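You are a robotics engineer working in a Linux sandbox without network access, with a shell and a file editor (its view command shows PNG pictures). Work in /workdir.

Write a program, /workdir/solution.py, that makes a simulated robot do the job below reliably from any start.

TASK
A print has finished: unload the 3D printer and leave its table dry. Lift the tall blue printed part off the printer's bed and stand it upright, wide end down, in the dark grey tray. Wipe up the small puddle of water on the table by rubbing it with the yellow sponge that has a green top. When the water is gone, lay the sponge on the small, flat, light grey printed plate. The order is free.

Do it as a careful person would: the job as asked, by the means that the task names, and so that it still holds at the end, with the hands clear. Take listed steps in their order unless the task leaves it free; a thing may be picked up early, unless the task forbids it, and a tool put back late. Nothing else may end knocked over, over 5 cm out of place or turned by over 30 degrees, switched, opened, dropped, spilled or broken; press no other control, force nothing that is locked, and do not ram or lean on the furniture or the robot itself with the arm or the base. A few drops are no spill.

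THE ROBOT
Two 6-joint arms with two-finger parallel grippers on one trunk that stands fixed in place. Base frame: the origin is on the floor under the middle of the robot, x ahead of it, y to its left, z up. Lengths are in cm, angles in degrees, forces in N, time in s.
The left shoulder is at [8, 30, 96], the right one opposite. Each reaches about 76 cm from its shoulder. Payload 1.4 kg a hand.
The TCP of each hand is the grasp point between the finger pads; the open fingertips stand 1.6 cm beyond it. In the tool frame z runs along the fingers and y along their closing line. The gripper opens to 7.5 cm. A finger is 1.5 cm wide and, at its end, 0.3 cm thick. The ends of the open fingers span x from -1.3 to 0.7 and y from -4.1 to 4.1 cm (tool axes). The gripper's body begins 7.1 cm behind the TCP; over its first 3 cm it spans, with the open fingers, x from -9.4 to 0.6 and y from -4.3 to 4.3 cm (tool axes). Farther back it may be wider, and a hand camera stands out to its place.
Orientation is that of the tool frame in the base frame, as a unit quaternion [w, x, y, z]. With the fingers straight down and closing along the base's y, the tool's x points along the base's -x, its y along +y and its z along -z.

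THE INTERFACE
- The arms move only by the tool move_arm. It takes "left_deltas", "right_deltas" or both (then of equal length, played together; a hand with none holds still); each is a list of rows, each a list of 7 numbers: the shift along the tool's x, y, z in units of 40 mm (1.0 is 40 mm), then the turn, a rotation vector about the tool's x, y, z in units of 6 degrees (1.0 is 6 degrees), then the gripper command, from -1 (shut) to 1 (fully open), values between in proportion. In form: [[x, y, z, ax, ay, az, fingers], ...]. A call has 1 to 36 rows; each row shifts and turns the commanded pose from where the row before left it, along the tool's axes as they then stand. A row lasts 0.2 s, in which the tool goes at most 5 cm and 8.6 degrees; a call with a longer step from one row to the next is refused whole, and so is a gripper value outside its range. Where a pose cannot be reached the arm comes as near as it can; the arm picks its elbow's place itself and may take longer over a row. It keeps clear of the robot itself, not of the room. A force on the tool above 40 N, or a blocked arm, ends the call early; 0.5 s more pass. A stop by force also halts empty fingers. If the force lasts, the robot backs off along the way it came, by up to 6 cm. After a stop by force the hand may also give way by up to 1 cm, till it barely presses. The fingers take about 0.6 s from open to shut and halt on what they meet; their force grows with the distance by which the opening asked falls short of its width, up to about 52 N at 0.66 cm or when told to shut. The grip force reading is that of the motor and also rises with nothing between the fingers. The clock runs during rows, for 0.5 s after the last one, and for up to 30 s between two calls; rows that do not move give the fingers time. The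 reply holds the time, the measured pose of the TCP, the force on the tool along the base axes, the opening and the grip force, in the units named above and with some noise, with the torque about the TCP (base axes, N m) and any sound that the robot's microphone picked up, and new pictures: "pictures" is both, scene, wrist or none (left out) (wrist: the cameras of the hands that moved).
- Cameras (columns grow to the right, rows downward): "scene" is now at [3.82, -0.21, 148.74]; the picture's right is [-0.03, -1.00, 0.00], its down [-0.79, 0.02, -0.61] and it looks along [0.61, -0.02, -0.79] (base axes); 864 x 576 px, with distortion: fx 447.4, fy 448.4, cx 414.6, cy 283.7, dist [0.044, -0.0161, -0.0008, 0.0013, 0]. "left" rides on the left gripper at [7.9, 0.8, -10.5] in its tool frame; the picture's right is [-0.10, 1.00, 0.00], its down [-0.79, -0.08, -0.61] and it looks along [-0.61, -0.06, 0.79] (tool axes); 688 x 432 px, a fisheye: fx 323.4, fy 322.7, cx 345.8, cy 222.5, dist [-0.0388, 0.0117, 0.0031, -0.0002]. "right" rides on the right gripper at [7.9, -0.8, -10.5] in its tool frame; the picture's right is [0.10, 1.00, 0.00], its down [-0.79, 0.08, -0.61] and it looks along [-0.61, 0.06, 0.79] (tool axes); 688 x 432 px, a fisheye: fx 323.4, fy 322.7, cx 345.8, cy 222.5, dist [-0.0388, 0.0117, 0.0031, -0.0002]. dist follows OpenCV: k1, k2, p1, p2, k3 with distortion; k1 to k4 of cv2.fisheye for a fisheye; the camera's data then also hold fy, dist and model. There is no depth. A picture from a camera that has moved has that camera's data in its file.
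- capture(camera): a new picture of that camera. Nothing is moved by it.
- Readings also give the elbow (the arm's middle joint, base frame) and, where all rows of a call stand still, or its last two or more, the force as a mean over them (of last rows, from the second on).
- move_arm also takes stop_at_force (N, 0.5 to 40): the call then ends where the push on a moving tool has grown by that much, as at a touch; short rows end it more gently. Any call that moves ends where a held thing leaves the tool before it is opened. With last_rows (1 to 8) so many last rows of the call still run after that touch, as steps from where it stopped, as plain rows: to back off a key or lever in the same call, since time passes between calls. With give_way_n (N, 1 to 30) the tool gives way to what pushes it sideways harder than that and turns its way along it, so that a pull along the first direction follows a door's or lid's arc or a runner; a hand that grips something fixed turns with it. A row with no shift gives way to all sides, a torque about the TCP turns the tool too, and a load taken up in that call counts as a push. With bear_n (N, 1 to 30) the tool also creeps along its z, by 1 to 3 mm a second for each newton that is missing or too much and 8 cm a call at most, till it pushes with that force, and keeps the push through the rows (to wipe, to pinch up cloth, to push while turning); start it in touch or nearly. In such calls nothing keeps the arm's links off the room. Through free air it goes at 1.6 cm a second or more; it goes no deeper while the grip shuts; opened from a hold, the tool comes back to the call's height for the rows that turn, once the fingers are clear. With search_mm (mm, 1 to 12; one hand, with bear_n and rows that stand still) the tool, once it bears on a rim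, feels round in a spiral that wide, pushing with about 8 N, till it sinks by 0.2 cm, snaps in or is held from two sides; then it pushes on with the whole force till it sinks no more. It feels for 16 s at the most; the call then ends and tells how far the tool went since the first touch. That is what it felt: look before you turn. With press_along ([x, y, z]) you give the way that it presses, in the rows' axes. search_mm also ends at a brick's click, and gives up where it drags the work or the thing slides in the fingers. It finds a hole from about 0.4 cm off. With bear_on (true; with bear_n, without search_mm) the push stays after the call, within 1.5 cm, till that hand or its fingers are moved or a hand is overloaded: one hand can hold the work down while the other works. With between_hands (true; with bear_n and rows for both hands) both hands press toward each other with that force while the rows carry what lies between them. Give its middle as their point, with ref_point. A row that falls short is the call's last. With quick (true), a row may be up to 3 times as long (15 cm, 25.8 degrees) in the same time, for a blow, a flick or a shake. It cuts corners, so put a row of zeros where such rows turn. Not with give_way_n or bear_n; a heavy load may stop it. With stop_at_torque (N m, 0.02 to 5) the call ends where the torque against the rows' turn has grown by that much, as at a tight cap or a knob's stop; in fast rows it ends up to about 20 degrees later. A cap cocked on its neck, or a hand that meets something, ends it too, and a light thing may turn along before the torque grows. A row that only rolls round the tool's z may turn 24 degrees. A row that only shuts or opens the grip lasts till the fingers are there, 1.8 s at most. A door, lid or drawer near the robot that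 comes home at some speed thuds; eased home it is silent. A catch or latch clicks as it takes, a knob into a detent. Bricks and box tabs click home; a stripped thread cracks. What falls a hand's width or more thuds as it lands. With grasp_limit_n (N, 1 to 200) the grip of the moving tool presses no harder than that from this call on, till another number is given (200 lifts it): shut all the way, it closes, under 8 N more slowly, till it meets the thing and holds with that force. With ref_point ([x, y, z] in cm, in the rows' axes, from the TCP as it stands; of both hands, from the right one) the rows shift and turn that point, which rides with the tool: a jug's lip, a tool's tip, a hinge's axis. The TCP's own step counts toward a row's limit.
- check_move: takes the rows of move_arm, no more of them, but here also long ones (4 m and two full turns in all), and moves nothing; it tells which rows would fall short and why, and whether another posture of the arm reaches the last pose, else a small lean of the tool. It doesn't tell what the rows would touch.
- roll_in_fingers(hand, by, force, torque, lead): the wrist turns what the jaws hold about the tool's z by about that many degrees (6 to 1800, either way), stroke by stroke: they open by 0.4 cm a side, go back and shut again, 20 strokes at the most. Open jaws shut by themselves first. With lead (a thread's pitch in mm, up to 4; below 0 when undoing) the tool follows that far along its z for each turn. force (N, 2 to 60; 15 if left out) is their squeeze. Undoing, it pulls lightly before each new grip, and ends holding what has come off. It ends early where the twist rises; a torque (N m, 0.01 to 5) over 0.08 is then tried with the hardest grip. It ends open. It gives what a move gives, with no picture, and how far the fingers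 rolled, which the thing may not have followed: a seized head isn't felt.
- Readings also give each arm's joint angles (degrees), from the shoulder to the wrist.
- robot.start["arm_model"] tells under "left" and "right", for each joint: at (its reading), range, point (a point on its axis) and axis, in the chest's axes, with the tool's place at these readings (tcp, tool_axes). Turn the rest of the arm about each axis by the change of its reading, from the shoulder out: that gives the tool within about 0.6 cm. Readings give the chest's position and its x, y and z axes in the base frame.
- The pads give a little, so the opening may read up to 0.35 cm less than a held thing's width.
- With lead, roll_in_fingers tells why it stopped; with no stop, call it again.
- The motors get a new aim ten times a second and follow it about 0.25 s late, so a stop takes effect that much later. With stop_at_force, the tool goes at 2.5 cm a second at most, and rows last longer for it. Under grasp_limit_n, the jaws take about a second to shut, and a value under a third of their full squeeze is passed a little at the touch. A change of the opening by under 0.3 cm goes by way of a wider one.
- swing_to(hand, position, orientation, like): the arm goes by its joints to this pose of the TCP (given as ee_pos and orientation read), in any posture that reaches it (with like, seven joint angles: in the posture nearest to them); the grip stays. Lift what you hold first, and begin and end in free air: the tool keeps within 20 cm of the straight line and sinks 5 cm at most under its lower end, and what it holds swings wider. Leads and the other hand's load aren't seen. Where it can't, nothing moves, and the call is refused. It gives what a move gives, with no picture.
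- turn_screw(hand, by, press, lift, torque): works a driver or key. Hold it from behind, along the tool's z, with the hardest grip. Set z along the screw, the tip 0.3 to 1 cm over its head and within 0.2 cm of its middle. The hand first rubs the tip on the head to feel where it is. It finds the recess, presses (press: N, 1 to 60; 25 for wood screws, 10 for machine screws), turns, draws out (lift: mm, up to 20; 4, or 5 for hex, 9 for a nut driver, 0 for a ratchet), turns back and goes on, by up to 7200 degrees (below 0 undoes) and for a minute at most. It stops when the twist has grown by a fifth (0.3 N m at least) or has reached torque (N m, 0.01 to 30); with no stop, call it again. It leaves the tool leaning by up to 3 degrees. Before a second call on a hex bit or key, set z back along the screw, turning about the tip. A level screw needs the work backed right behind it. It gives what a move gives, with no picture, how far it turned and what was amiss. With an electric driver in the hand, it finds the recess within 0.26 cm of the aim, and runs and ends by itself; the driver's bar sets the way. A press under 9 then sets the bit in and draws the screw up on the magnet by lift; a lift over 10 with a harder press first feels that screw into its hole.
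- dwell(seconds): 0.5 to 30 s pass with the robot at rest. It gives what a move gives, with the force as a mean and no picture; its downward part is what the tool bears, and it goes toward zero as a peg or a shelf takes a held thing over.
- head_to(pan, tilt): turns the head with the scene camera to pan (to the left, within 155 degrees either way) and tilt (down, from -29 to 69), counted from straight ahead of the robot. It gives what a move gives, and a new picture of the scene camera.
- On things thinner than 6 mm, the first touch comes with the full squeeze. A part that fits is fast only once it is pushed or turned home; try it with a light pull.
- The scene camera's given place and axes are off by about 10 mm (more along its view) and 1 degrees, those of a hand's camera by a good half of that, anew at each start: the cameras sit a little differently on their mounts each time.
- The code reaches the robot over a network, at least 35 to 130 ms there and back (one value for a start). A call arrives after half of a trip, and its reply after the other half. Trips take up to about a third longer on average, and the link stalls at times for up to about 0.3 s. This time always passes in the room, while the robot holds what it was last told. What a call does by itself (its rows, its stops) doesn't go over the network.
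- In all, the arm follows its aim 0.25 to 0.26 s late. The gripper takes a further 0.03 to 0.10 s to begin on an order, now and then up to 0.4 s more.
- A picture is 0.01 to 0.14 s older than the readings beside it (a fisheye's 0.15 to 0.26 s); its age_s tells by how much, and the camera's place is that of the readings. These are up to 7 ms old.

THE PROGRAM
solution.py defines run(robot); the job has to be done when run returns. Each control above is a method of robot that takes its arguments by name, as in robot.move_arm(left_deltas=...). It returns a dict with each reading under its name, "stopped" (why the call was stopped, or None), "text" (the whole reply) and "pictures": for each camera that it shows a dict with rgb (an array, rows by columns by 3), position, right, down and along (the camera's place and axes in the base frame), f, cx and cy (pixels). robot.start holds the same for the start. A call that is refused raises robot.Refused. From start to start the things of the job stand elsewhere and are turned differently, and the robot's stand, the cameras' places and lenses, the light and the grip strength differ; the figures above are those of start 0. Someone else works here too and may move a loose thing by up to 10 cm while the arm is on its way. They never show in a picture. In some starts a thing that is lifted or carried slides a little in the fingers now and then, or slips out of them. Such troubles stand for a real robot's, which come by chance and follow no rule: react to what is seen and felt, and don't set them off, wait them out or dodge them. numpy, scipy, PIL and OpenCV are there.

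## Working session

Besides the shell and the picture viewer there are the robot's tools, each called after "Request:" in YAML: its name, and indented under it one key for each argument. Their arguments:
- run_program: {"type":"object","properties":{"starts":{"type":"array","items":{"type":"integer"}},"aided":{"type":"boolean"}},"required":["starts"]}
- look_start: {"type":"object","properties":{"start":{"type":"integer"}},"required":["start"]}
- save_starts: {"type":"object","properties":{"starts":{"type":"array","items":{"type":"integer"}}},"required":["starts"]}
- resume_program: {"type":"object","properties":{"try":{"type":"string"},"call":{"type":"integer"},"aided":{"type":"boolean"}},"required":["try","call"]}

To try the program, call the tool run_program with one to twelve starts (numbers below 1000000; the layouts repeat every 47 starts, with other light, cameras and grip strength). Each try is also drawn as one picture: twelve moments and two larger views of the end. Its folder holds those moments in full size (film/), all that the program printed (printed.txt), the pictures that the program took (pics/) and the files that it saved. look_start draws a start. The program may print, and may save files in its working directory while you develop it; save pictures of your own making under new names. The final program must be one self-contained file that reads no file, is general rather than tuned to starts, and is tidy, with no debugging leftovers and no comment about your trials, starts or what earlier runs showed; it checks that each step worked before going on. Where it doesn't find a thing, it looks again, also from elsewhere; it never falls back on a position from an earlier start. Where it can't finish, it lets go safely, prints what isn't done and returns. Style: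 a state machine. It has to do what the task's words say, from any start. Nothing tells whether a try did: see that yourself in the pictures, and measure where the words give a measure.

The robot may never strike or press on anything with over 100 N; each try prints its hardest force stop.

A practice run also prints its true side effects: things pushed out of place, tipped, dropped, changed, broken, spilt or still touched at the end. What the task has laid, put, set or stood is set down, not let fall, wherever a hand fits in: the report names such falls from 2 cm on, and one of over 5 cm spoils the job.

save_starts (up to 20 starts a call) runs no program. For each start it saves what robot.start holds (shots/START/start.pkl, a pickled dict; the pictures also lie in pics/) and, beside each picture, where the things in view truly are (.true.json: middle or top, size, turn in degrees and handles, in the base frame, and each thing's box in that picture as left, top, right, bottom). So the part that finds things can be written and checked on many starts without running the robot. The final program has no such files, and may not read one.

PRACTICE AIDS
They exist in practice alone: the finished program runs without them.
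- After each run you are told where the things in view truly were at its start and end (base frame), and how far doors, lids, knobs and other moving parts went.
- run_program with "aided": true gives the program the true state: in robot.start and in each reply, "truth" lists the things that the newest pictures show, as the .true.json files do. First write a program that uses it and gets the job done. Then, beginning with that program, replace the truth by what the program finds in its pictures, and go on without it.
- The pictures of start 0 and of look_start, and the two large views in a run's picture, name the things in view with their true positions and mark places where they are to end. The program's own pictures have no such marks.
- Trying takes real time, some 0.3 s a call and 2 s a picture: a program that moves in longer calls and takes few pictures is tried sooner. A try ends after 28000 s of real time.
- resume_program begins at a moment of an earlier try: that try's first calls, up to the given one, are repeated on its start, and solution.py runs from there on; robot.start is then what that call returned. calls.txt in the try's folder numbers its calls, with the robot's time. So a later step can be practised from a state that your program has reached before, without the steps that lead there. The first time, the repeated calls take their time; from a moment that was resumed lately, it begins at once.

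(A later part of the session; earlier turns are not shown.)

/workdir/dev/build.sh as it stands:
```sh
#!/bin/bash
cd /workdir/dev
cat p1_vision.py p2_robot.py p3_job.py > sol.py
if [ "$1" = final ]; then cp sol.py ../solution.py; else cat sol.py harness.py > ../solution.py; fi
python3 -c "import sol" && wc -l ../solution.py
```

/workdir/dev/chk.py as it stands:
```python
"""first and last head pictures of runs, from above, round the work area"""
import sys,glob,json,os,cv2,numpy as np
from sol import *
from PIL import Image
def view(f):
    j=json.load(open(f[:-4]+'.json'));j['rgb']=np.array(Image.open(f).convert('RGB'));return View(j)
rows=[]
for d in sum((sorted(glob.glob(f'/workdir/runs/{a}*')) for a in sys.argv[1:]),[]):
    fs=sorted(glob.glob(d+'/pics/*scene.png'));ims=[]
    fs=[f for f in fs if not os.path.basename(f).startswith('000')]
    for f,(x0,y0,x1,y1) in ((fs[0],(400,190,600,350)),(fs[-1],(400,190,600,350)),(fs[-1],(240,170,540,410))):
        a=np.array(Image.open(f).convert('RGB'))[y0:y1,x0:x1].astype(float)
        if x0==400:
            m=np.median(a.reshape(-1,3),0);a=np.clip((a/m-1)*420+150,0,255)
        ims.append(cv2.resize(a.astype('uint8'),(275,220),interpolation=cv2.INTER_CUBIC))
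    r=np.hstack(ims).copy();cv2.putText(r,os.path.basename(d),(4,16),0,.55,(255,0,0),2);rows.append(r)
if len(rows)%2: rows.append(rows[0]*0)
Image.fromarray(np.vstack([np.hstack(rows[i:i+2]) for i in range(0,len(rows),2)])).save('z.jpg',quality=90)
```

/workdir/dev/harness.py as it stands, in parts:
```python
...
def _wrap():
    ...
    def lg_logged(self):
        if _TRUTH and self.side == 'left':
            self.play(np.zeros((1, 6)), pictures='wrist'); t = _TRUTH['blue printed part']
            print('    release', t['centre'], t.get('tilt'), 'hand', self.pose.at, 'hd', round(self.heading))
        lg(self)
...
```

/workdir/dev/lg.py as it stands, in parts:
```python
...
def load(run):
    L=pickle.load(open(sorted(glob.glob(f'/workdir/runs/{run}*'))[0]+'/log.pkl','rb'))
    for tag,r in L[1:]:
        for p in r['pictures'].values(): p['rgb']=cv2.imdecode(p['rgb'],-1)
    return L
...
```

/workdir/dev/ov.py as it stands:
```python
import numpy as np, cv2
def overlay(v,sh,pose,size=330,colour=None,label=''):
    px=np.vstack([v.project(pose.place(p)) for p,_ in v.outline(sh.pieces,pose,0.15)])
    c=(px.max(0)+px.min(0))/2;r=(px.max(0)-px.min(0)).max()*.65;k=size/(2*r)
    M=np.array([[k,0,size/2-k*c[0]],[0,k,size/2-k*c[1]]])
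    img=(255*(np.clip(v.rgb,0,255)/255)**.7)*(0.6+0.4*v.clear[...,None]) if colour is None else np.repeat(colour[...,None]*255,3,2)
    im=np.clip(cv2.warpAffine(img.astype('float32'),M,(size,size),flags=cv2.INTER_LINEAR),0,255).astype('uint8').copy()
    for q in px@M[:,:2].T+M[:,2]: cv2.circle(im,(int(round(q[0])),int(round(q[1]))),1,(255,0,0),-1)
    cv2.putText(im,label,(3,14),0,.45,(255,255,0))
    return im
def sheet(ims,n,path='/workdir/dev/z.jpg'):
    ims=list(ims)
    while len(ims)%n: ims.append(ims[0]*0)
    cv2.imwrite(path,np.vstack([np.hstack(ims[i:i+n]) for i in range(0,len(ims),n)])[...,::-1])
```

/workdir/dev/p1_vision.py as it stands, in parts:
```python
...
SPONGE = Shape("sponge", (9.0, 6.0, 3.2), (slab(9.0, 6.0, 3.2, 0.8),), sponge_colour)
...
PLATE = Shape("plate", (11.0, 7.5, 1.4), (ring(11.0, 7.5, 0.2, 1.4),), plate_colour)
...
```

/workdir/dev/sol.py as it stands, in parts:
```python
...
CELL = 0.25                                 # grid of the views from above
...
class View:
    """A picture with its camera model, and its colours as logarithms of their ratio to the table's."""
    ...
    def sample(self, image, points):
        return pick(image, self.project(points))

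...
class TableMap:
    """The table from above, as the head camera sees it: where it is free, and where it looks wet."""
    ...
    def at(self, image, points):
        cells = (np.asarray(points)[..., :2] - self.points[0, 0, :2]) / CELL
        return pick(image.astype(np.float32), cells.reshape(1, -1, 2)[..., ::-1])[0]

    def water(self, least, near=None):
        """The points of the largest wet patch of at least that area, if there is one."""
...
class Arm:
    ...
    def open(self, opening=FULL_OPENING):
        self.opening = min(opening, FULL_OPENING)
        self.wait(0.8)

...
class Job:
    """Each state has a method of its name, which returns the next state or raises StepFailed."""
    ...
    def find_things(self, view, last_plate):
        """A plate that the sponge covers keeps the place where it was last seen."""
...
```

Request:
run_program:
  starts: [22809,355011,832709,236614,126803,406060,489463,256075,658831,644957,132381,774174]

```text
start 22809: the program ran to its end; ended at 183 s after 116 calls; force stops 0; side effects: none; picture: runs/023_start22809/film.png
truly, at the start (base frame, cm): blue printed part middle [81.0, 28.9, 105.8], turned -90.0 degrees; finished parts tray middle [65.8, 14.5, 91.4], turned 103.0 degrees; sponge middle [45.3, -30.8, 91.6]; grey printed plate middle [42.0, -0.9, 90.7], turned -112.0 degrees; hex key middle [65.0, 39.0, 90.2], turned -78.0 degrees; scrap tub middle [68.0, -32.0, 93.5], turned -90.0 degrees; pliers middle [47.2, 64.9, 90.8], turned -90.0 degrees
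truly, at the end (base frame, cm): blue printed part middle [65.5, 15.1, 97.3], turned -86.0 degrees; finished parts tray middle [65.8, 14.5, 91.4], turned 103.0 degrees; sponge middle [42.0, -1.1, 93.0]; grey printed plate middle [42.0, -0.9, 90.7], turned -112.0 degrees; pliers middle [47.2, 64.9, 90.8], turned -90.0 degrees
truly, parts that move: bed cleaner spray trigger turns from 0 (shut) to 20 (open) degrees: -0 at the start, -0 to -0 on the way, -0 at the end; print bed slides from 0 (shut) to 170 (open) mm: 170 at the start, 170 to 170 on the way, 170 at the end; print key slides from 0 (shut) to 3 (open) mm: -0 at the start, -0 to -0 on the way, -0 at the end; heat key slides from 0 (shut) to 3 (open) mm: -0 at the start, -0 to -0 on the way, -0 at the end; bed key slides from 0 (shut) to 3 (open) mm: -0 at the start, -0 to -0 on the way, -0 at the end; head cable chain slides from 0 (shut) to 55 (open) mm: 0 at the start, 0 to 0 on the way, 0 at the end; printer power switch turns from -14 (shut) to 14 (open) degrees: 14 at the start, 14 to 14 on the way, 14 at the end; stop key slides from 0 (shut) to 3 (open) mm: -0 at the start, -0 to -0 on the way, -0 at the end
The job is done.

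start 355011: the program ran to its end; ended at 197 s after 118 calls; force stops 0; side effects: none; picture: runs/023_start355011/film.png
truly, at the start (base frame, cm): blue printed part middle [81.0, 28.9, 105.8], turned -90.0 degrees; finished parts tray middle [62.0, 14.1, 91.4], turned 166.0 degrees; sponge middle [56.2, -34.3, 91.6]; grey printed plate middle [42.5, -0.9, 90.7], turned 24.0 degrees; hex key middle [65.0, 39.0, 90.2], turned -78.0 degrees; scrap tub middle [68.0, -32.0, 93.5], turned -90.0 degrees; pliers middle [47.2, 64.9, 90.8], turned -90.0 degrees
truly, at the end (base frame, cm): blue printed part middle [58.6, 14.5, 97.3], turned -109.0 degrees; finished parts tray middle [62.0, 14.1, 91.4], turned 167.0 degrees; sponge middle [42.8, -0.2, 93.0]; grey printed plate middle [42.7, -0.7, 90.7], turned 24.0 degrees; pliers middle [47.2, 64.9, 90.8], turned -90.0 degrees
truly, parts that move: bed cleaner spray trigger turns from 0 (shut) to 20 (open) degrees: -0 at the start, -0 to -0 on the way, -0 at the end; print bed slides from 0 (shut) to 170 (open) mm: 170 at the start, 170 to 170 on the way, 170 at the end; head cable chain slides from 0 (shut) to 55 (open) mm: 0 at the start, 0 to 0 on the way, 0 at the end; print key slides from 0 (shut) to 3 (open) mm: -0 at the start, -0 to -0 on the way, -0 at the end; heat key slides from 0 (shut) to 3 (open) mm: -0 at the start, -0 to -0 on the way, -0 at the end; printer gantry slides from 0 (shut) to 168 (open) mm: 0 at the start, 0 to 0.1 on the way, 0.1 at the end; bed key slides from 0 (shut) to 3 (open) mm: -0 at the start, -0 to -0 on the way, -0 at the end; printer power switch turns from -14 (shut) to 14 (open) degrees: 14 at the start, 14 to 14 on the way, 14 at the end
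The job is done.

start 832709: the program ran to its end; ended at 193 s after 117 calls; force stops 0; side effects: none; picture: runs/023_start832709/film.png
truly, at the start (base frame, cm): blue printed part middle [81.0, 28.9, 105.8], turned -90.0 degrees; finished parts tray middle [63.1, 10.0, 91.4], turned 171.0 degrees; sponge middle [45.0, -38.7, 91.6]; grey printed plate middle [43.6, 3.4, 90.7], turned -100.0 degrees; hex key middle [65.0, 39.0, 90.2], turned -78.0 degrees; scrap tub middle [68.0, -32.0, 93.5], turned -90.0 degrees; pliers middle [47.2, 64.9, 90.8], turned -90.0 degrees
truly, at the end (base frame, cm): blue printed part middle [60.7, 10.2, 97.3], turned -108.0 degrees; finished parts tray middle [63.1, 10.0, 91.4], turned 171.0 degrees; sponge middle [43.3, 3.2, 93.0]; grey printed plate middle [43.6, 3.4, 90.7], turned -100.0 degrees; pliers middle [47.2, 64.9, 90.8], turned -90.0 degrees; bed cleaner spray trigger middle [65.5, -61.7, 108.0], turned to -0.0 degrees (shut 0.0, open 20.0)
truly, parts that move: bed cleaner spray trigger turns from 0 (shut) to 20 (open) degrees: -0 at the start, -0 to -0 on the way, -0 at the end; print bed slides from 0 (shut) to 170 (open) mm: 170 at the start, 170 to 170 on the way, 170 at the end; print key slides from 0 (shut) to 3 (open) mm: -0 at the start, -0 to -0 on the way, -0 at the end; head cable chain slides from 0 (shut) to 55 (open) mm: 0 at the start, 0 to 0 on the way, 0 at the end; heat key slides from 0 (shut) to 3 (open) mm: -0 at the start, -0 to -0 on the way, -0 at the end; bed key slides from 0 (shut) to 3 (open) mm: -0 at the start, -0 to -0 on the way, -0 at the end; printer power switch turns from -14 (shut) to 14 (open) degrees: 14 at the start, 14 to 14 on the way,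 14 at the end; stop key slides from 0 (shut) to 3 (open) mm: -0 at the start, -0 to -0 on the way, -0 at the end
The job is done.

start 236614: the program ran to its end; ended at 180 s after 110 calls; force stops 0; side effects: none; picture: runs/023_start236614/film.png
truly, at the start (base frame, cm): blue printed part middle [81.0, 28.9, 105.8], turned -90.0 degrees; finished parts tray middle [66.2, 6.0, 91.4], turned -90.0 degrees; sponge middle [55.4, -29.7, 91.6]; grey printed plate middle [40.3, 3.5, 90.7], turned 149.0 degrees; hex key middle [65.0, 39.0, 90.2], turned -78.0 degrees; scrap tub middle [68.0, -32.0, 93.5], turned -90.0 degrees; pliers middle [47.2, 64.9, 90.8], turned -90.0 degrees
truly, at the end (base frame, cm): blue printed part middle [66.3, 6.7, 97.3], turned -111.0 degrees; finished parts tray middle [66.2, 6.0, 91.4], turned -90.0 degrees; sponge middle [40.5, 3.6, 93.0]; grey printed plate middle [40.3, 3.5, 90.7], turned 149.0 degrees; pliers middle [47.2, 64.9, 90.8], turned -90.0 degrees; bed cleaner spray trigger middle [65.5, -61.7, 108.0], turned to -0.0 degrees (shut 0.0, open 20.0)
truly, parts that move: bed cleaner spray trigger turns from 0 (shut) to 20 (open) degrees: -0 at the start, -0 to -0 on the way, -0 at the end; print bed slides from 0 (shut) to 170 (open) mm: 170 at the start, 170 to 170 on the way, 170 at the end; head cable chain slides from 0 (shut) to 55 (open) mm: 0 at the start, 0 to 0 on the way, 0 at the end; print key slides from 0 (shut) to 3 (open) mm: -0 at the start, -0 to -0 on the way, -0 at the end; heat key slides from 0 (shut) to 3 (open) mm: -0 at the start, -0 to -0 on the way, -0 at the end; bed key slides from 0 (shut) to 3 (open) mm: -0 at the start, -0 to -0 on the way, -0 at the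 end; printer gantry slides from 0 (shut) to 168 (open) mm: 0 at the start, 0 to 0.1 on the way, 0.1 at the end; printer power switch turns from -14 (shut) to 14 (open) degrees: 14 at the start, 14 to 14 on the way, 14 at the end
The job is done.

start 126803: the program ran to its end; ended at 174 s after 101 calls; force stops 0; side effects: none; picture: runs/023_start126803/film.png
truly, at the start (base frame, cm): blue printed part middle [76.0, 33.9, 105.8], turned -90.0 degrees; finished parts tray middle [60.8, 8.9, 91.4], turned 87.0 degrees; sponge middle [35.8, -24.5, 91.6]; grey printed plate middle [39.8, 15.9, 90.7], turned -23.0 degrees; hex key middle [60.0, 44.0, 90.2], turned -78.0 degrees; bed cleaner spray trigger middle [60.5, -56.7, 108.0], turned to -0.0 degrees (shut 0.0, open 20.0); bed cleaner spray middle [62.0, -54.0, 101.2], turned 60.0 degrees; pliers middle [42.2, 69.9, 90.8], turned -90.0 degrees; heat key middle [70.4, 9.3, 103.0], slid to -0.0 (shut 0.0, open 0.3)
truly, at the end (base frame, cm): blue printed part middle [61.5, 9.1, 97.3], turned -123.0 degrees; finished parts tray middle [60.8, 8.9, 91.4], turned 87.0 degrees; sponge middle [40.4, 16.5, 93.0]; grey printed plate middle [39.9, 16.0, 90.7], turned -23.0 degrees; pliers middle [42.2, 69.9, 90.8], turned -90.0 degrees; bed cleaner spray trigger middle [60.5, -56.7, 108.0], turned to -0.0 degrees (shut 0.0, open 20.0); bed cleaner spray middle [62.0, -54.0, 101.2], turned 60.0 degrees; printed gear middle [60.0, 70.0, 90.8], turned -90.0 degrees; hex key middle [60.0, 44.0, 90.2], turned -78.0 degrees
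truly, parts that move: bed cleaner spray trigger turns from 0 (shut) to 20 (open) degrees: -0 at the start, -0 to -0 on the way, -0 at the end; heat key slides from 0 (shut) to 3 (open) mm: -0 at the start, -0 to -0 on the way, -0 at the end; print key slides from 0 (shut) to 3 (open) mm: -0 at the start, -0 to -0 on the way, -0 at the end; bed key slides from 0 (shut) to 3 (open) mm: -0 at the start, -0 to -0 on the way, -0 at the end; printer power switch turns from -14 (shut) to 14 (open) degrees: 14 at the start, 14 to 14 on the way, 14 at the end; print bed slides from 0 (shut) to 170 (open) mm: 170 at the start, 170 to 170 on the way, 170 at the end; head cable chain slides from 0 (shut) to 55 (open) mm: 0 at the start, 0 to 0 on the way, 0 at the end; stop key slides from 0 (shut) to 3 (open) mm: -0 at the start, -0 to -0 on the way, -0 at the end
The job is done.

start 406060: the program ran to its end; ended at 466 s after 293 calls; force stops 0; side effects: none; picture: runs/023_start406060/film.png
truly, at the start (base frame, cm): blue printed part middle [76.0, 33.9, 105.8], turned -90.0 degrees; finished parts tray middle [56.6, 12.7, 91.4], turned 132.0 degrees; sponge middle [49.7, -31.1, 91.6]; grey printed plate middle [41.6, -7.9, 90.7], turned 85.0 degrees; hex key middle [60.0, 44.0, 90.2], turned -78.0 degrees; bed cleaner spray trigger middle [60.5, -56.7, 108.0], turned to -0.0 degrees (shut 0.0, open 20.0); bed cleaner spray middle [62.0, -54.0, 101.2], turned 60.0 degrees; pliers middle [42.2, 69.9, 90.8], turned -90.0 degrees; scrap tub middle [63.0, -27.0, 93.5], turned -90.0 degrees; heat key middle [70.4, 9.3, 103.0], slid to -0.0 (shut 0.0, open 0.3); print key middle [70.4, 9.3, 106.1], slid to -0.0 (shut 0.0, open 0.3); bed key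 middle [70.4, 9.3, 99.9], slid to -0.0 (shut 0.0, open 0.3)
truly, at the end (base frame, cm): blue printed part middle [55.9, 13.8, 97.3], turned -132.0 degrees; finished parts tray middle [56.6, 12.7, 91.4], turned 132.0 degrees; sponge middle [41.3, -9.3, 93.0]; grey printed plate middle [41.0, -9.5, 90.7], turned 84.0 degrees; pliers middle [42.2, 69.9, 90.8], turned -90.0 degrees; bed cleaner spray trigger middle [60.5, -56.7, 108.0], turned to -0.0 degrees (shut 0.0, open 20.0); bed cleaner spray middle [62.0, -54.0, 101.2], turned 60.0 degrees; hex key middle [60.0, 44.0, 90.2], turned -78.0 degrees; printed gear middle [60.0, 70.0, 90.8], turned -90.0 degrees; printed test cube middle [63.5, 61.0, 91.0], turned 21.0 degrees
truly, parts that move: bed cleaner spray trigger turns from 0 (shut) to 20 (open) degrees: -0 at the start, -0 to -0 on the way, -0 at the end; heat key slides from 0 (shut) to 3 (open) mm: -0 at the start, -0 to -0 on the way, -0 at the end; print key slides from 0 (shut) to 3 (open) mm: -0 at the start, -0 to -0 on the way, -0 at the end; bed key slides from 0 (shut) to 3 (open) mm: -0 at the start, -0 to -0 on the way, -0 at the end; printer power switch turns from -14 (shut) to 14 (open) degrees: 14 at the start, 14 to 14 on the way, 14 at the end; print bed slides from 0 (shut) to 170 (open) mm: 170 at the start, 170 to 170 on the way, 170 at the end; head cable chain slides from 0 (shut) to 55 (open) mm: 0 at the start, 0 to 0 on the way, 0 at the end; printer gantry slides from 0 (shut) to 168 (open) mm: 0 at the start, 0 to 0.1 on the way, 0.1 at the end
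Not done: the sponge does not lie on the plate.

start 489463: the program ran to its end; ended at 159 s after 92 calls; force stops 0; side effects: blue part tipped; blue part was dropped, not set down; blue printed part was let fall 9 cm into its place; picture: runs/023_start489463/film.png
truly, at the start (base frame, cm): blue printed part middle [76.0, 33.9, 105.8], turned -90.0 degrees; finished parts tray middle [58.6, 26.1, 91.4], turned -108.0 degrees; sponge middle [48.4, -37.6, 91.6]; grey printed plate middle [40.4, 3.0, 90.7], turned -174.0 degrees; hex key middle [60.0, 44.0, 90.2], turned -78.0 degrees; bed cleaner spray trigger middle [60.5, -56.7, 108.0], turned to -0.0 degrees (shut 0.0, open 20.0); bed cleaner spray middle [62.0, -54.0, 101.2], turned 60.0 degrees; pliers middle [42.2, 69.9, 90.8], turned -90.0 degrees; heat key middle [70.4, 9.3, 103.0], slid to -0.0 (shut 0.0, open 0.3)
truly, at the end (base frame, cm): blue printed part middle [85.1, 30.1, 101.1], turned -109.0 degrees; finished parts tray middle [58.6, 26.1, 91.4], turned -108.0 degrees; sponge middle [40.6, 3.1, 93.0]; grey printed plate middle [40.4, 3.0, 90.7], turned -174.0 degrees; pliers middle [42.2, 69.9, 90.8], turned -90.0 degrees; bed cleaner spray trigger middle [60.5, -56.7, 108.0], turned to -0.0 degrees (shut 0.0, open 20.0); bed cleaner spray middle [62.0, -54.0, 101.2], turned 60.0 degrees; hex key middle [60.0, 44.0, 90.2], turned -78.0 degrees; printed gear middle [60.0, 70.0, 90.8], turned -90.0 degrees; printed test cube middle [63.5, 61.0, 91.0], turned 21.0 degrees
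truly, parts that move: bed cleaner spray trigger turns from 0 (shut) to 20 (open) degrees: -0 at the start, -0 to -0 on the way, -0 at the end; heat key slides from 0 (shut) to 3 (open) mm: -0 at the start, -0 to -0 on the way, -0 at the end; print key slides from 0 (shut) to 3 (open) mm: -0 at the start, -0 to -0 on the way, -0 at the end; bed key slides from 0 (shut) to 3 (open) mm: -0 at the start, -0 to -0 on the way, -0 at the end; printer power switch turns from -14 (shut) to 14 (open) degrees: 14 at the start, 14 to 14 on the way, 14 at the end; print bed slides from 0 (shut) to 170 (open) mm: 170 at the start, 169.9 to 170 on the way, 169.9 at the end; head cable chain slides from 0 (shut) to 55 (open) mm: 0 at the start, 0 to 0 on the way, 0 at the end; stop key slides from 0 (shut) to 3 (open) mm: -0 at the start, -0 to -0 on the way, -0 at the end
LIFT_PART failed: the left arm stopped: stopped in row 1 (left hand): the held thing left the tool; the commanded pose is now the measured one
Not done: the blue part does not stand in the tray.

start 256075: the program ran to its end; ended at 198 s after 121 calls; force stops 0; side effects: none; picture: runs/023_start256075/film.png
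truly, at the start (base frame, cm): blue printed part middle [81.0, 28.9, 105.8], turned -90.0 degrees; finished parts tray middle [61.4, 9.7, 91.4], turned 106.0 degrees; sponge middle [54.5, -27.0, 91.6]; grey printed plate middle [43.5, 4.2, 90.7], turned -78.0 degrees; hex key middle [65.0, 39.0, 90.2], turned -78.0 degrees; scrap tub middle [68.0, -32.0, 93.5], turned -90.0 degrees; pliers middle [47.2, 64.9, 90.8], turned -90.0 degrees
truly, at the end (base frame, cm): blue printed part middle [60.9, 9.7, 97.3], turned -101.0 degrees; finished parts tray middle [61.4, 9.7, 91.4], turned 106.0 degrees; sponge middle [43.7, 4.2, 93.0]; grey printed plate middle [43.5, 4.2, 90.7], turned -78.0 degrees; pliers middle [47.2, 64.9, 90.8], turned -90.0 degrees; bed cleaner spray trigger middle [65.5, -61.7, 108.0], turned to -0.0 degrees (shut 0.0, open 20.0)
truly, parts that move: bed cleaner spray trigger turns from 0 (shut) to 20 (open) degrees: -0 at the start, -0 to -0 on the way, -0 at the end; print bed slides from 0 (shut) to 170 (open) mm: 170 at the start, 170 to 170 on the way, 170 at the end; head cable chain slides from 0 (shut) to 55 (open) mm: 0 at the start, 0 to 0 on the way, 0 at the end; print key slides from 0 (shut) to 3 (open) mm: -0 at the start, -0 to -0 on the way, -0 at the end; heat key slides from 0 (shut) to 3 (open) mm: -0 at the start, -0 to -0 on the way, -0 at the end; bed key slides from 0 (shut) to 3 (open) mm: -0 at the start, -0 to -0 on the way, -0 at the end; printer gantry slides from 0 (shut) to 168 (open) mm: 0 at the start, 0 to 0.1 on the way, 0.1 at the end; printer power switch turns from -14 (shut) to 14 (open) degrees: 14 at the start, 14 to 14 on the way, 14 at the end
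The job is done.

start 658831: the program ran to its end; ended at 178 s after 108 calls; force stops 0; side effects: none; picture: runs/023_start658831/film.png
truly, at the start (base frame, cm): blue printed part middle [76.0, 33.9, 105.8], turned -90.0 degrees; finished parts tray middle [57.4, 13.8, 91.4], turned 171.0 degrees; sponge middle [47.8, -32.7, 91.6]; grey printed plate middle [39.9, 11.3, 90.7], turned -83.0 degrees; hex key middle [60.0, 44.0, 90.2], turned -78.0 degrees; bed cleaner spray trigger middle [60.5, -56.7, 108.0], turned to -0.0 degrees (shut 0.0, open 20.0); bed cleaner spray middle [62.0, -54.0, 101.2], turned 60.0 degrees; pliers middle [42.2, 69.9, 90.8], turned -90.0 degrees; scrap tub middle [63.0, -27.0, 93.5], turned -90.0 degrees; heat key middle [70.4, 9.3, 103.0], slid to -0.0 (shut 0.0, open 0.3); print key middle [70.4, 9.3, 106.1], slid to -0.0 (shut 0.0, open 0.3); bed key middle [70.4, 9.3, 99.9], slid to -0.0 (shut 0.0, open 0.3)
truly, at the end (base frame, cm): blue printed part middle [54.6, 14.2, 97.3], turned -120.0 degrees; finished parts tray middle [57.4, 13.8, 91.4], turned 171.0 degrees; sponge middle [39.5, 11.2, 93.0]; grey printed plate middle [39.9, 11.3, 90.7], turned -83.0 degrees; pliers middle [42.2, 69.9, 90.8], turned -90.0 degrees; bed cleaner spray trigger middle [60.5, -56.7, 108.0], turned to -0.0 degrees (shut 0.0, open 20.0); bed cleaner spray middle [62.0, -54.0, 101.2], turned 60.0 degrees; hex key middle [60.0, 44.0, 90.2], turned -78.0 degrees; printed gear middle [60.0, 70.0, 90.8], turned -90.0 degrees; printed test cube middle [63.5, 61.0, 91.0], turned 21.0 degrees
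truly, parts that move: bed cleaner spray trigger turns from 0 (shut) to 20 (open) degrees: -0 at the start, -0 to -0 on the way, -0 at the end; heat key slides from 0 (shut) to 3 (open) mm: -0 at the start, -0 to -0 on the way, -0 at the end; print key slides from 0 (shut) to 3 (open) mm: -0 at the start, -0 to -0 on the way, -0 at the end; bed key slides from 0 (shut) to 3 (open) mm: -0 at the start, -0 to -0 on the way, -0 at the end; printer power switch turns from -14 (shut) to 14 (open) degrees: 14 at the start, 14 to 14 on the way, 14 at the end; print bed slides from 0 (shut) to 170 (open) mm: 170 at the start, 170 to 170 on the way, 170 at the end; head cable chain slides from 0 (shut) to 55 (open) mm: 0 at the start, 0 to 0 on the way, 0 at the end; stop key slides from 0 (shut) to 3 (open) mm: -0 at the start, -0 to -0 on the way, -0 at the end
The job is done.

start 644957: the program ran to its end; ended at 167 s after 102 calls; force stops 0; side effects: none; picture: runs/023_start644957/film.png
truly, at the start (base frame, cm): blue printed part middle [76.0, 18.9, 105.8], turned -90.0 degrees; finished parts tray middle [59.2, -5.7, 91.4], turned 81.0 degrees; sponge middle [41.0, -48.4, 91.6]; grey printed plate middle [43.1, -3.8, 90.7], turned 166.0 degrees; pliers middle [42.2, 54.9, 90.8], turned -90.0 degrees; hex key middle [60.0, 29.0, 90.2], turned -78.0 degrees; printed test cube middle [63.5, 46.0, 91.0], turned 21.0 degrees; scrap tub middle [63.0, -42.0, 93.5], turned -90.0 degrees; printed gear middle [60.0, 55.0, 90.8], turned -90.0 degrees; bed cleaner spray middle [62.0, -69.0, 101.2], turned 60.0 degrees; bed cleaner spray trigger middle [60.5, -71.7, 108.0], turned to -0.0 degrees (shut 0.0, open 20.0)
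truly, at the end (base frame, cm): blue printed part middle [59.5, -5.4, 97.3], turned -124.0 degrees; finished parts tray middle [59.2, -5.7, 91.4], turned 81.0 degrees; sponge middle [43.0, -3.4, 93.0]; grey printed plate middle [43.1, -3.8, 90.7], turned 166.0 degrees; pliers middle [42.2, 54.9, 90.8], turned -90.0 degrees; printed gear middle [60.0, 55.0, 90.8], turned -90.0 degrees; bed cleaner spray trigger middle [60.5, -71.7, 108.0], turned to -0.0 degrees (shut 0.0, open 20.0); failed print middle [59.1, 72.2, 91.3], turned -16.0 degrees; bed cleaner spray middle [62.0, -69.0, 101.2], turned 60.0 degrees
truly, parts that move: bed cleaner spray trigger turns from 0 (shut) to 20 (open) degrees: -0 at the start, -0 to -0 on the way, -0 at the end; print bed slides from 0 (shut) to 170 (open) mm: 170 at the start, 170 to 170 on the way, 170 at the end; head cable chain slides from 0 (shut) to 55 (open) mm: 0 at the start, 0 to 0 on the way, 0 at the end; print key slides from 0 (shut) to 3 (open) mm: -0 at the start, -0 to -0 on the way, -0 at the end; heat key slides from 0 (shut) to 3 (open) mm: -0 at the start, -0 to -0 on the way, -0 at the end; bed key slides from 0 (shut) to 3 (open) mm: -0 at the start, -0 to -0 on the way, -0 at the end; printer power switch turns from -14 (shut) to 14 (open) degrees: 14 at the start, 14 to 14 on the way, 14 at the end; printer gantry slides from 0 (shut) to 168 (open) mm: 0 at the start, 0 to 0.1 on the way, 0.1 at the end
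The job is done.

start 132381: the program ran to its end; ended at 169 s after 101 calls; force stops 0; side effects: none; picture: runs/023_start132381/film.png
truly, at the start (base frame, cm): blue printed part middle [76.0, 28.9, 105.8], turned -90.0 degrees; finished parts tray middle [56.3, 1.5, 91.4], turned -87.0 degrees; sponge middle [35.4, -23.1, 91.6]; grey printed plate middle [37.2, 9.6, 90.7], turned 71.0 degrees; hex key middle [60.0, 39.0, 90.2], turned -78.0 degrees; pliers middle [42.2, 64.9, 90.8], turned -90.0 degrees; bed cleaner spray trigger middle [60.5, -61.7, 108.0], turned to -0.0 degrees (shut 0.0, open 20.0); bed cleaner spray middle [62.0, -59.0, 101.2], turned 60.0 degrees; scrap tub middle [63.0, -32.0, 93.5], turned -90.0 degrees; printed test cube middle [63.5, 56.0, 91.0], turned 21.0 degrees
truly, at the end (base frame, cm): blue printed part middle [57.1, 1.6, 97.3], turned -115.0 degrees; finished parts tray middle [56.3, 1.5, 91.4], turned -87.0 degrees; sponge middle [37.3, 9.4, 93.0]; grey printed plate middle [37.3, 9.7, 90.7], turned 71.0 degrees; pliers middle [42.2, 64.9, 90.8], turned -90.0 degrees; bed cleaner spray trigger middle [60.5, -61.7, 108.0], turned to -0.0 degrees (shut 0.0, open 20.0); bed cleaner spray middle [62.0, -59.0, 101.2], turned 60.0 degrees; printed gear middle [60.0, 65.0, 90.8], turned -90.0 degrees
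truly, parts that move: bed cleaner spray trigger turns from 0 (shut) to 20 (open) degrees: -0 at the start, -0 to -0 on the way, -0 at the end; print bed slides from 0 (shut) to 170 (open) mm: 170 at the start, 170 to 170 on the way, 170 at the end; head cable chain slides from 0 (shut) to 55 (open) mm: 0 at the start, 0 to 0 on the way, 0 at the end; print key slides from 0 (shut) to 3 (open) mm: -0 at the start, -0 to -0 on the way, -0 at the end; heat key slides from 0 (shut) to 3 (open) mm: -0 at the start, -0 to -0 on the way, -0 at the end; printer gantry slides from 0 (shut) to 168 (open) mm: 0 at the start, 0 to 0.1 on the way, 0.1 at the end; bed key slides from 0 (shut) to 3 (open) mm: -0 at the start, -0 to -0 on the way, -0 at the end; printer power switch turns from -14 (shut) to 14 (open) degrees: 14 at the start, 14 to 14 on the way, 14 at the end
The job is done.

start 774174: the program ran to its end; ended at 189 s after 113 calls; force stops 0; side effects: sponge was laid on the spill, not wiped over it; picture: runs/023_start774174/film.png
truly, at the start (base frame, cm): blue printed part middle [81.0, 28.9, 105.8], turned -90.0 degrees; finished parts tray middle [64.4, 3.6, 91.4], turned -77.0 degrees; sponge middle [45.2, -20.7, 91.6]; grey printed plate middle [42.3, -0.6, 90.7], turned 140.0 degrees; hex key middle [65.0, 39.0, 90.2], turned -78.0 degrees; scrap tub middle [68.0, -32.0, 93.5], turned -90.0 degrees; pliers middle [47.2, 64.9, 90.8], turned -90.0 degrees
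truly, at the end (base frame, cm): blue printed part middle [64.4, 3.6, 97.3], turned -103.0 degrees; finished parts tray middle [64.4, 3.6, 91.4], turned -77.0 degrees; sponge middle [42.7, -0.5, 93.0]; grey printed plate middle [42.3, -0.6, 90.7], turned 140.0 degrees; pliers middle [47.2, 64.9, 90.8], turned -90.0 degrees
truly, parts that move: bed cleaner spray trigger turns from 0 (shut) to 20 (open) degrees: -0 at the start, -0 to -0 on the way, -0 at the end; print bed slides from 0 (shut) to 170 (open) mm: 170 at the start, 170 to 170 on the way, 170 at the end; head cable chain slides from 0 (shut) to 55 (open) mm: 0 at the start, 0 to 0 on the way, 0 at the end; print key slides from 0 (shut) to 3 (open) mm: -0 at the start, -0 to -0 on the way, -0 at the end; heat key slides from 0 (shut) to 3 (open) mm: -0 at the start, -0 to -0 on the way, -0 at the end; bed key slides from 0 (shut) to 3 (open) mm: -0 at the start, -0 to -0 on the way, -0 at the end; printer gantry slides from 0 (shut) to 168 (open) mm: 0 at the start, 0 to 0.1 on the way, 0.1 at the end; printer power switch turns from -14 (shut) to 14 (open) degrees: 14 at the start, 14 to 14 on the way, 14 at the end
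LAY_SPONGE failed: the hand camera does not show the plate where the head has seen it
Not done: the water was not found.
```

```bash
cd /workdir/dev; cat > t29.py <<'E'
import sys,glob,json,os,cv2,numpy as np
from sol import *
from PIL import Image
def view(f):
    j=json.load(open(f[:-4]+'.json'));j['rgb']=np.array(Image.open(f).convert('RGB'));return View(j)
def scenes(run):
    d=sorted(glob.glob(f'/workdir/runs/{run}*'))[0]
    return [f for f in sorted(glob.glob(d+'/pics/*scene.png')) if not os.path.basename(f).startswith('000')]
class J: 
    class right: holding=False
def things(v): return Job.find_things(J,v,None)
if __name__=='__main__':
    ims=[]
    for arg in sys.argv[1:]:
        run,k=arg.split(':');f=scenes(run)[int(k)];v=view(f);th=things(v);T=TableMap(v,th)
        print(f,{s.name:p.at.round(1) for s,p in th.items()});w=T.water(0.5);print('water',None if w is None else (w.mean(0),len(w)*CELL**2))
        a=np.array(Image.open(f).convert('RGB'))[190:400,330:640]
        sl=(slice(50,210),slice(100,330));fl=lambda m:cv2.resize(m[sl][::-1,::-1],(460,320),interpolation=cv2.INTER_NEAREST)
        g=lambda m:np.dstack([np.clip(m,0,255).astype('uint8')]*3)
        ims.append(np.hstack([cv2.resize(a,(472,320)),fl(g(128+700*v.sample(v.blueness,T.points))),fl(g(T.wetness*200+40*(T.room>0)))]))
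    Image.fromarray(np.vstack(ims)).save('z.jpg',quality=88)
E
python3 t29.py 023_start774174:0 023_start256075:0
```

```text
/workdir/runs/023_start774174/pics/016_scene.png {'blue part': array([82.2, 28.6, 98.9]), 'sponge': array([ 44.6, -21. ,  90. ]), 'tray': array([64.7,  3.2, 90. ]), 'plate': array([42. , -0.7, 90. ])}
water (array([ 57.75 , -13.875,  90.   ]), 0.75)
/workdir/runs/023_start256075/pics/016_scene.png {'blue part': array([80.7, 29.1, 98.9]), 'sponge': array([ 54.1, -27.7,  90. ]), 'tray': array([61.2,  9.8, 90. ]), 'plate': array([42.9,  4.1, 90. ])}
water (array([ 56.56892523, -15.07067757,  90.        ]), 26.75)
```

View /workdir/dev/z.jpg

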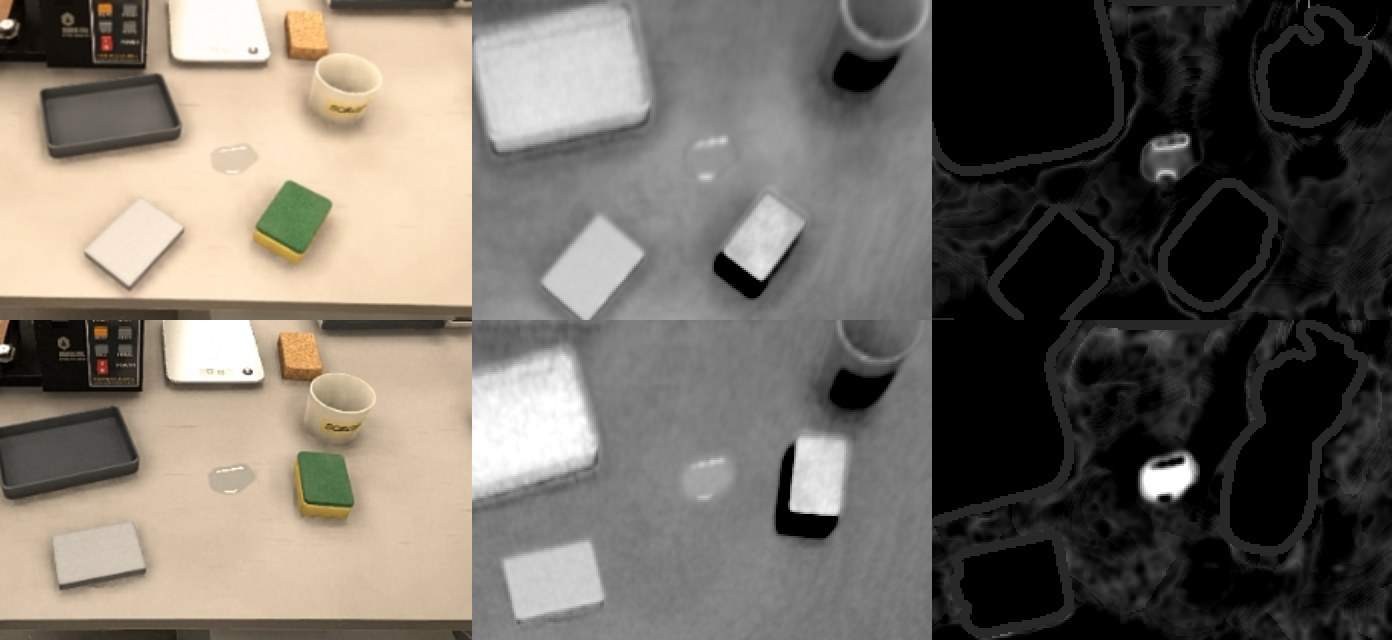

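```bash
cd /workdir; sed -n 17,36p runs/023_start489463/calls.txt | cut -c1-220; cd dev; cat > t30.py <<'E'
from t29 import *
from ov import sheet
d='/workdir/runs/023_start489463/pics/'
fs=[f for f in sorted(glob.glob(d+'*left.png'))][-4:]+scenes('023_start489463')[1:2]
ims=[]
for f in fs:
    a=np.array(Image.open(f).convert('RGB'))
    if 'scene' in f: a=a[60:260,150:470]
    a=cv2.resize(a,(480,300));cv2.putText(a,os.path.basename(f),(4,16),0,.5,(255,255,0));ims.append(a)
fs=scenes('023_start406060');print([os.path.basename(f)[:3] for f in fs])
for f in fs[4:]:
    v=view(f);th=things(v);print(os.path.basename(f),{s.name:(p.at.round(1),round(p.yaw),round(p.tilt)) for s,p in th.items() if s in (SPONGE,PLATE)})
a=np.array(Image.open(fs[-1]).convert('RGB'))[290:440,380:620];ims.append(cv2.resize(a,(480,300)))
sheet(ims,3)
E
python3 t30.py
```

```text
17 27.2 s move_arm
18 27.9 s move_arm
19 30.9 s move_arm
20 31.6 s move_arm
21 34.4 s move_arm
22 36.5 s move_arm
23 37.3 s move_arm
24 39.4 s move_arm
25 40.1 s move_arm
26 41.9 s move_arm
27 43.6 s move_arm
28 45.4 s move_arm
29 47.4 s move_arm
30 50.2 s move_arm
31 52.5 s move_arm
32 53.6 s head_to
33 55.6 s head_to
34 57.9 s head_to
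35 59.9 s head_to
36 63.8 s move_arm
['012', '035', '040', '059', '085', '115', '137', '156', '177', '195', '216', '233', '254', '271', '292', '310', '330']
085_scene.png {'sponge': (array([ 48.8, -47.5,  90. ]), 84, 0), 'plate': (array([42.4, -7.3, 90. ]), 85, 0)}
115_scene.png {'sponge': (array([ 48.5, -47.3,  90. ]), 87, 0), 'plate': (array([42.4, -7.3, 90. ]), 85, 0)}
137_scene.png {'sponge': (array([43.7, -8.2, 90. ]), 87, 0)}
156_scene.png {'sponge': (array([ 45.9, -48. ,  93. ]), 100, 90), 'plate': (array([42.4, -7.3, 90. ]), 85, 0)}
177_scene.png {'sponge': (array([43.9, -7.5, 90. ]), 85, 0)}
195_scene.png {'sponge': (array([ 45.6, -47.9,  93. ]), 98, 90), 'plate': (array([42.4, -7.3, 90. ]), 85, 0)}
216_scene.png {'sponge': (array([44. , -7.9, 90. ]), 86, 0)}
233_scene.png {'sponge': (array([ 45.8, -48.1,  93. ]), 98, 90), 'plate': (array([42.2, -7.6, 90. ]), 85, 0)}
254_scene.png {'sponge': (array([43.6, -8. , 90. ]), 84, 0)}
271_scene.png {'sponge': (array([ 45.4, -47.6,  93. ]), 98, 90), 'plate': (array([41.9, -8.3, 90. ]), 84, 0)}
292_scene.png {'sponge': (array([43.3, -9.3, 90. ]), 82, 0)}
310_scene.png {'sponge': (array([ 45.6, -48.1,  93. ]), -85, 90), 'plate': (array([41.7, -8.9, 90. ]), 84, 0)}
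330_scene.png {'sponge': (array([42.9, -9.4, 90. ]), 85, 0)}
```

View /workdir/dev/z.jpg

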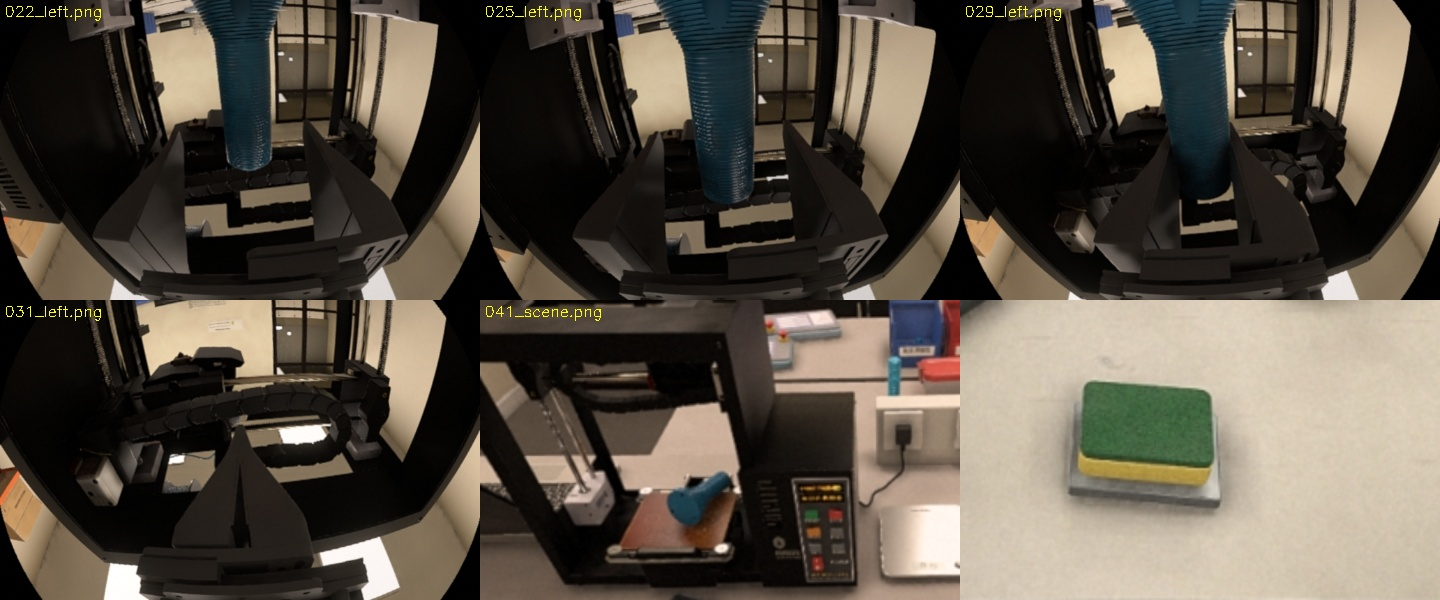

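```bash
cd /workdir/dev; cp ../solution.py final_v1.py; sed -i "s/self.play(np.zeros((1, 6)), pictures='wrist'); t =/self.wait(0.2, pictures='wrist'); t =/" harness.py; ./build.sh; python3 chk.py 023_start406060 023_start355011 023_start832709 023_start236614 023_start126803 023_start22809
```

```text
1498 ../solution.py
```

View /workdir/dev/z.jpg

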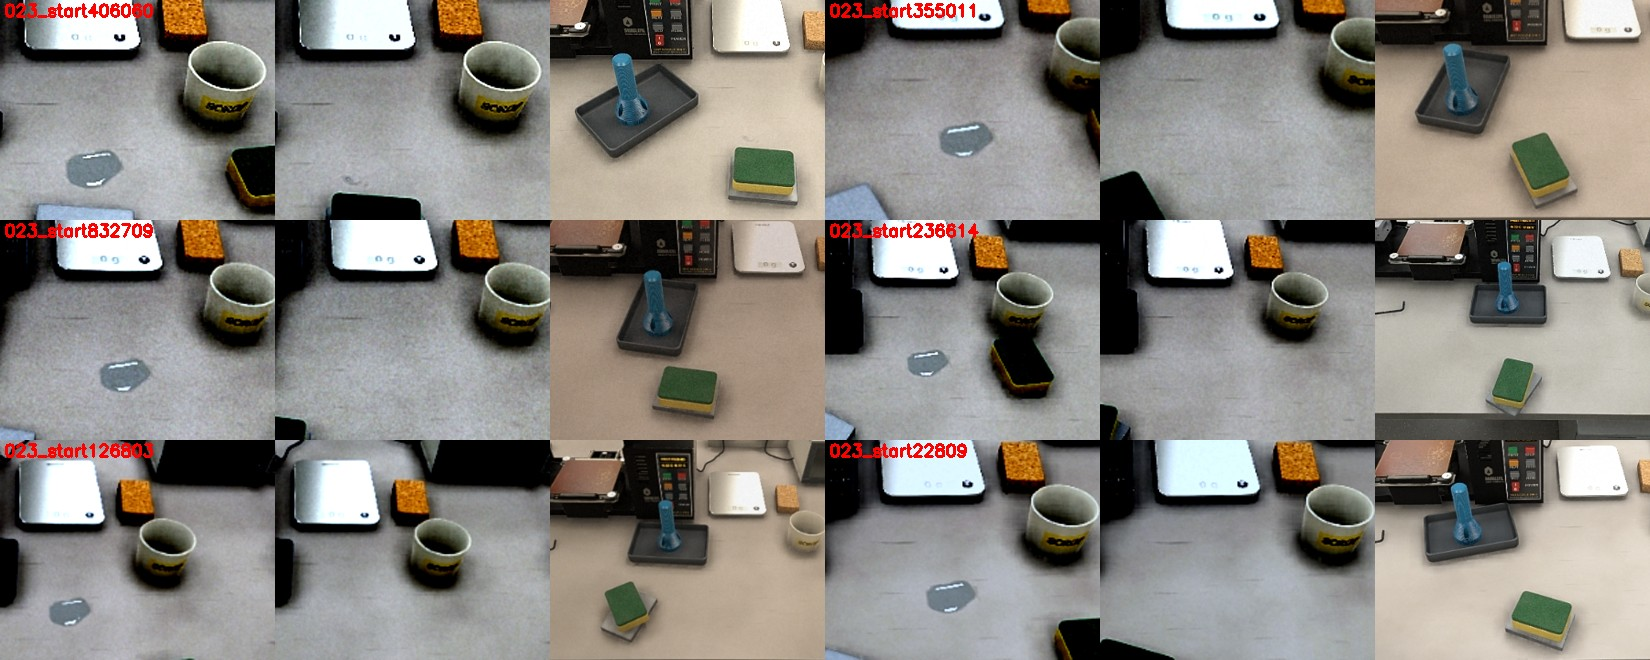

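Request:
run_program:
  starts: [406060,489463]
  aided: true

```text
start 406060: the program ran to its end; ended at 466 s after 289 calls; force stops 0; side effects: none; picture: runs/024_start406060/film.png
truly, at the start (base frame, cm): blue printed part middle [76.0, 33.9, 105.8], turned -90.0 degrees; finished parts tray middle [56.6, 12.7, 91.4], turned 132.0 degrees; sponge middle [49.7, -31.1, 91.6]; grey printed plate middle [41.6, -7.9, 90.7], turned 85.0 degrees; hex key middle [60.0, 44.0, 90.2], turned -78.0 degrees; bed cleaner spray trigger middle [60.5, -56.7, 108.0], turned to -0.0 degrees (shut 0.0, open 20.0); bed cleaner spray middle [62.0, -54.0, 101.2], turned 60.0 degrees; pliers middle [42.2, 69.9, 90.8], turned -90.0 degrees; scrap tub middle [63.0, -27.0, 93.5], turned -90.0 degrees; heat key middle [70.4, 9.3, 103.0], slid to -0.0 (shut 0.0, open 0.3); print key middle [70.4, 9.3, 106.1], slid to -0.0 (shut 0.0, open 0.3); bed key middle [70.4, 9.3, 99.9], slid to -0.0 (shut 0.0, open 0.3)
truly, at the end (base frame, cm): blue printed part middle [56.0, 13.9, 97.3], turned -131.0 degrees; finished parts tray middle [56.6, 12.7, 91.4], turned 132.0 degrees; sponge middle [41.7, -8.2, 93.0]; grey printed plate middle [41.1, -8.3, 90.7], turned 82.0 degrees; pliers middle [42.2, 69.9, 90.8], turned -90.0 degrees; bed cleaner spray trigger middle [60.5, -56.7, 108.0], turned to -0.0 degrees (shut 0.0, open 20.0); bed cleaner spray middle [62.0, -54.0, 101.2], turned 60.0 degrees; hex key middle [60.0, 44.0, 90.2], turned -78.0 degrees; printed gear middle [60.0, 70.0, 90.8], turned -90.0 degrees; printed test cube middle [63.5, 61.0, 91.0], turned 21.0 degrees
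truly, parts that move: bed cleaner spray trigger turns from 0 (shut) to 20 (open) degrees: -0 at the start, -0 to -0 on the way, -0 at the end; heat key slides from 0 (shut) to 3 (open) mm: -0 at the start, -0 to -0 on the way, -0 at the end; print key slides from 0 (shut) to 3 (open) mm: -0 at the start, -0 to -0 on the way, -0 at the end; bed key slides from 0 (shut) to 3 (open) mm: -0 at the start, -0 to -0 on the way, -0 at the end; printer power switch turns from -14 (shut) to 14 (open) degrees: 14 at the start, 14 to 14 on the way, 14 at the end; print bed slides from 0 (shut) to 170 (open) mm: 170 at the start, 170 to 170 on the way, 170 at the end; head cable chain slides from 0 (shut) to 55 (open) mm: 0 at the start, 0 to 0 on the way, 0 at the end; printer gantry slides from 0 (shut) to 168 (open) mm: 0 at the start, 0 to 0.1 on the way, 0.1 at the end
blue p [ 1.3 -0.4  5.9] 0; sponge [ 0.2 -0.6  2.3] ; part-ok sponge-ok GRASP_SPONGE CHECK_WATER LAY_SPONGE SURVEY GRASP_SPONGE CHECK_WATER LAY_SPONGE SURVEY GRASP_SPONGE CHECK_WATER LAY_SPONGE SURVEY GRASP_SPONGE CHECK_WATER LAY_SPONGE SURVEY GRASP_SPONGE CHECK_WATER LAY_SPONGE SURVEY 
Not done: the sponge does not lie on the plate.

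start 489463: the program ran to its end; ended at 161 s after 102 calls; force stops 0; side effects: none; picture: runs/024_start489463/film.png
truly, at the start (base frame, cm): blue printed part middle [76.0, 33.9, 105.8], turned -90.0 degrees; finished parts tray middle [58.6, 26.1, 91.4], turned -108.0 degrees; sponge middle [48.4, -37.6, 91.6]; grey printed plate middle [40.4, 3.0, 90.7], turned -174.0 degrees; hex key middle [60.0, 44.0, 90.2], turned -78.0 degrees; bed cleaner spray trigger middle [60.5, -56.7, 108.0], turned to -0.0 degrees (shut 0.0, open 20.0); bed cleaner spray middle [62.0, -54.0, 101.2], turned 60.0 degrees; pliers middle [42.2, 69.9, 90.8], turned -90.0 degrees; heat key middle [70.4, 9.3, 103.0], slid to -0.0 (shut 0.0, open 0.3)
truly, at the end (base frame, cm): blue printed part middle [58.9, 26.3, 97.3], turned -112.0 degrees; finished parts tray middle [58.6, 26.1, 91.4], turned -108.0 degrees; sponge middle [40.6, 3.3, 93.0]; grey printed plate middle [40.4, 3.0, 90.7], turned -174.0 degrees; pliers middle [42.2, 69.9, 90.8], turned -90.0 degrees; bed cleaner spray trigger middle [60.5, -56.7, 108.0], turned to -0.0 degrees (shut 0.0, open 20.0); bed cleaner spray middle [62.0, -54.0, 101.2], turned 60.0 degrees; hex key middle [60.0, 44.0, 90.2], turned -78.0 degrees; printed gear middle [60.0, 70.0, 90.8], turned -90.0 degrees
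truly, parts that move: bed cleaner spray trigger turns from 0 (shut) to 20 (open) degrees: -0 at the start, -0 to -0 on the way, -0 at the end; heat key slides from 0 (shut) to 3 (open) mm: -0 at the start, -0 to -0 on the way, -0 at the end; print key slides from 0 (shut) to 3 (open) mm: -0 at the start, -0 to -0 on the way, -0 at the end; bed key slides from 0 (shut) to 3 (open) mm: -0 at the start, -0 to -0 on the way, -0 at the end; printer power switch turns from -14 (shut) to 14 (open) degrees: 14 at the start, 14 to 14 on the way, 14 at the end; print bed slides from 0 (shut) to 170 (open) mm: 170 at the start, 170 to 170 on the way, 170 at the end; head cable chain slides from 0 (shut) to 55 (open) mm: 0 at the start, 0 to 0 on the way, 0 at the end; stop key slides from 0 (shut) to 3 (open) mm: -0 at the start, -0 to -0 on the way, -0 at the end
blue p [-0.3  0.2  5.9] 0; sponge [-0.2 -0.3  2.3] ; part-ok sponge-ok 
The job is done.
```

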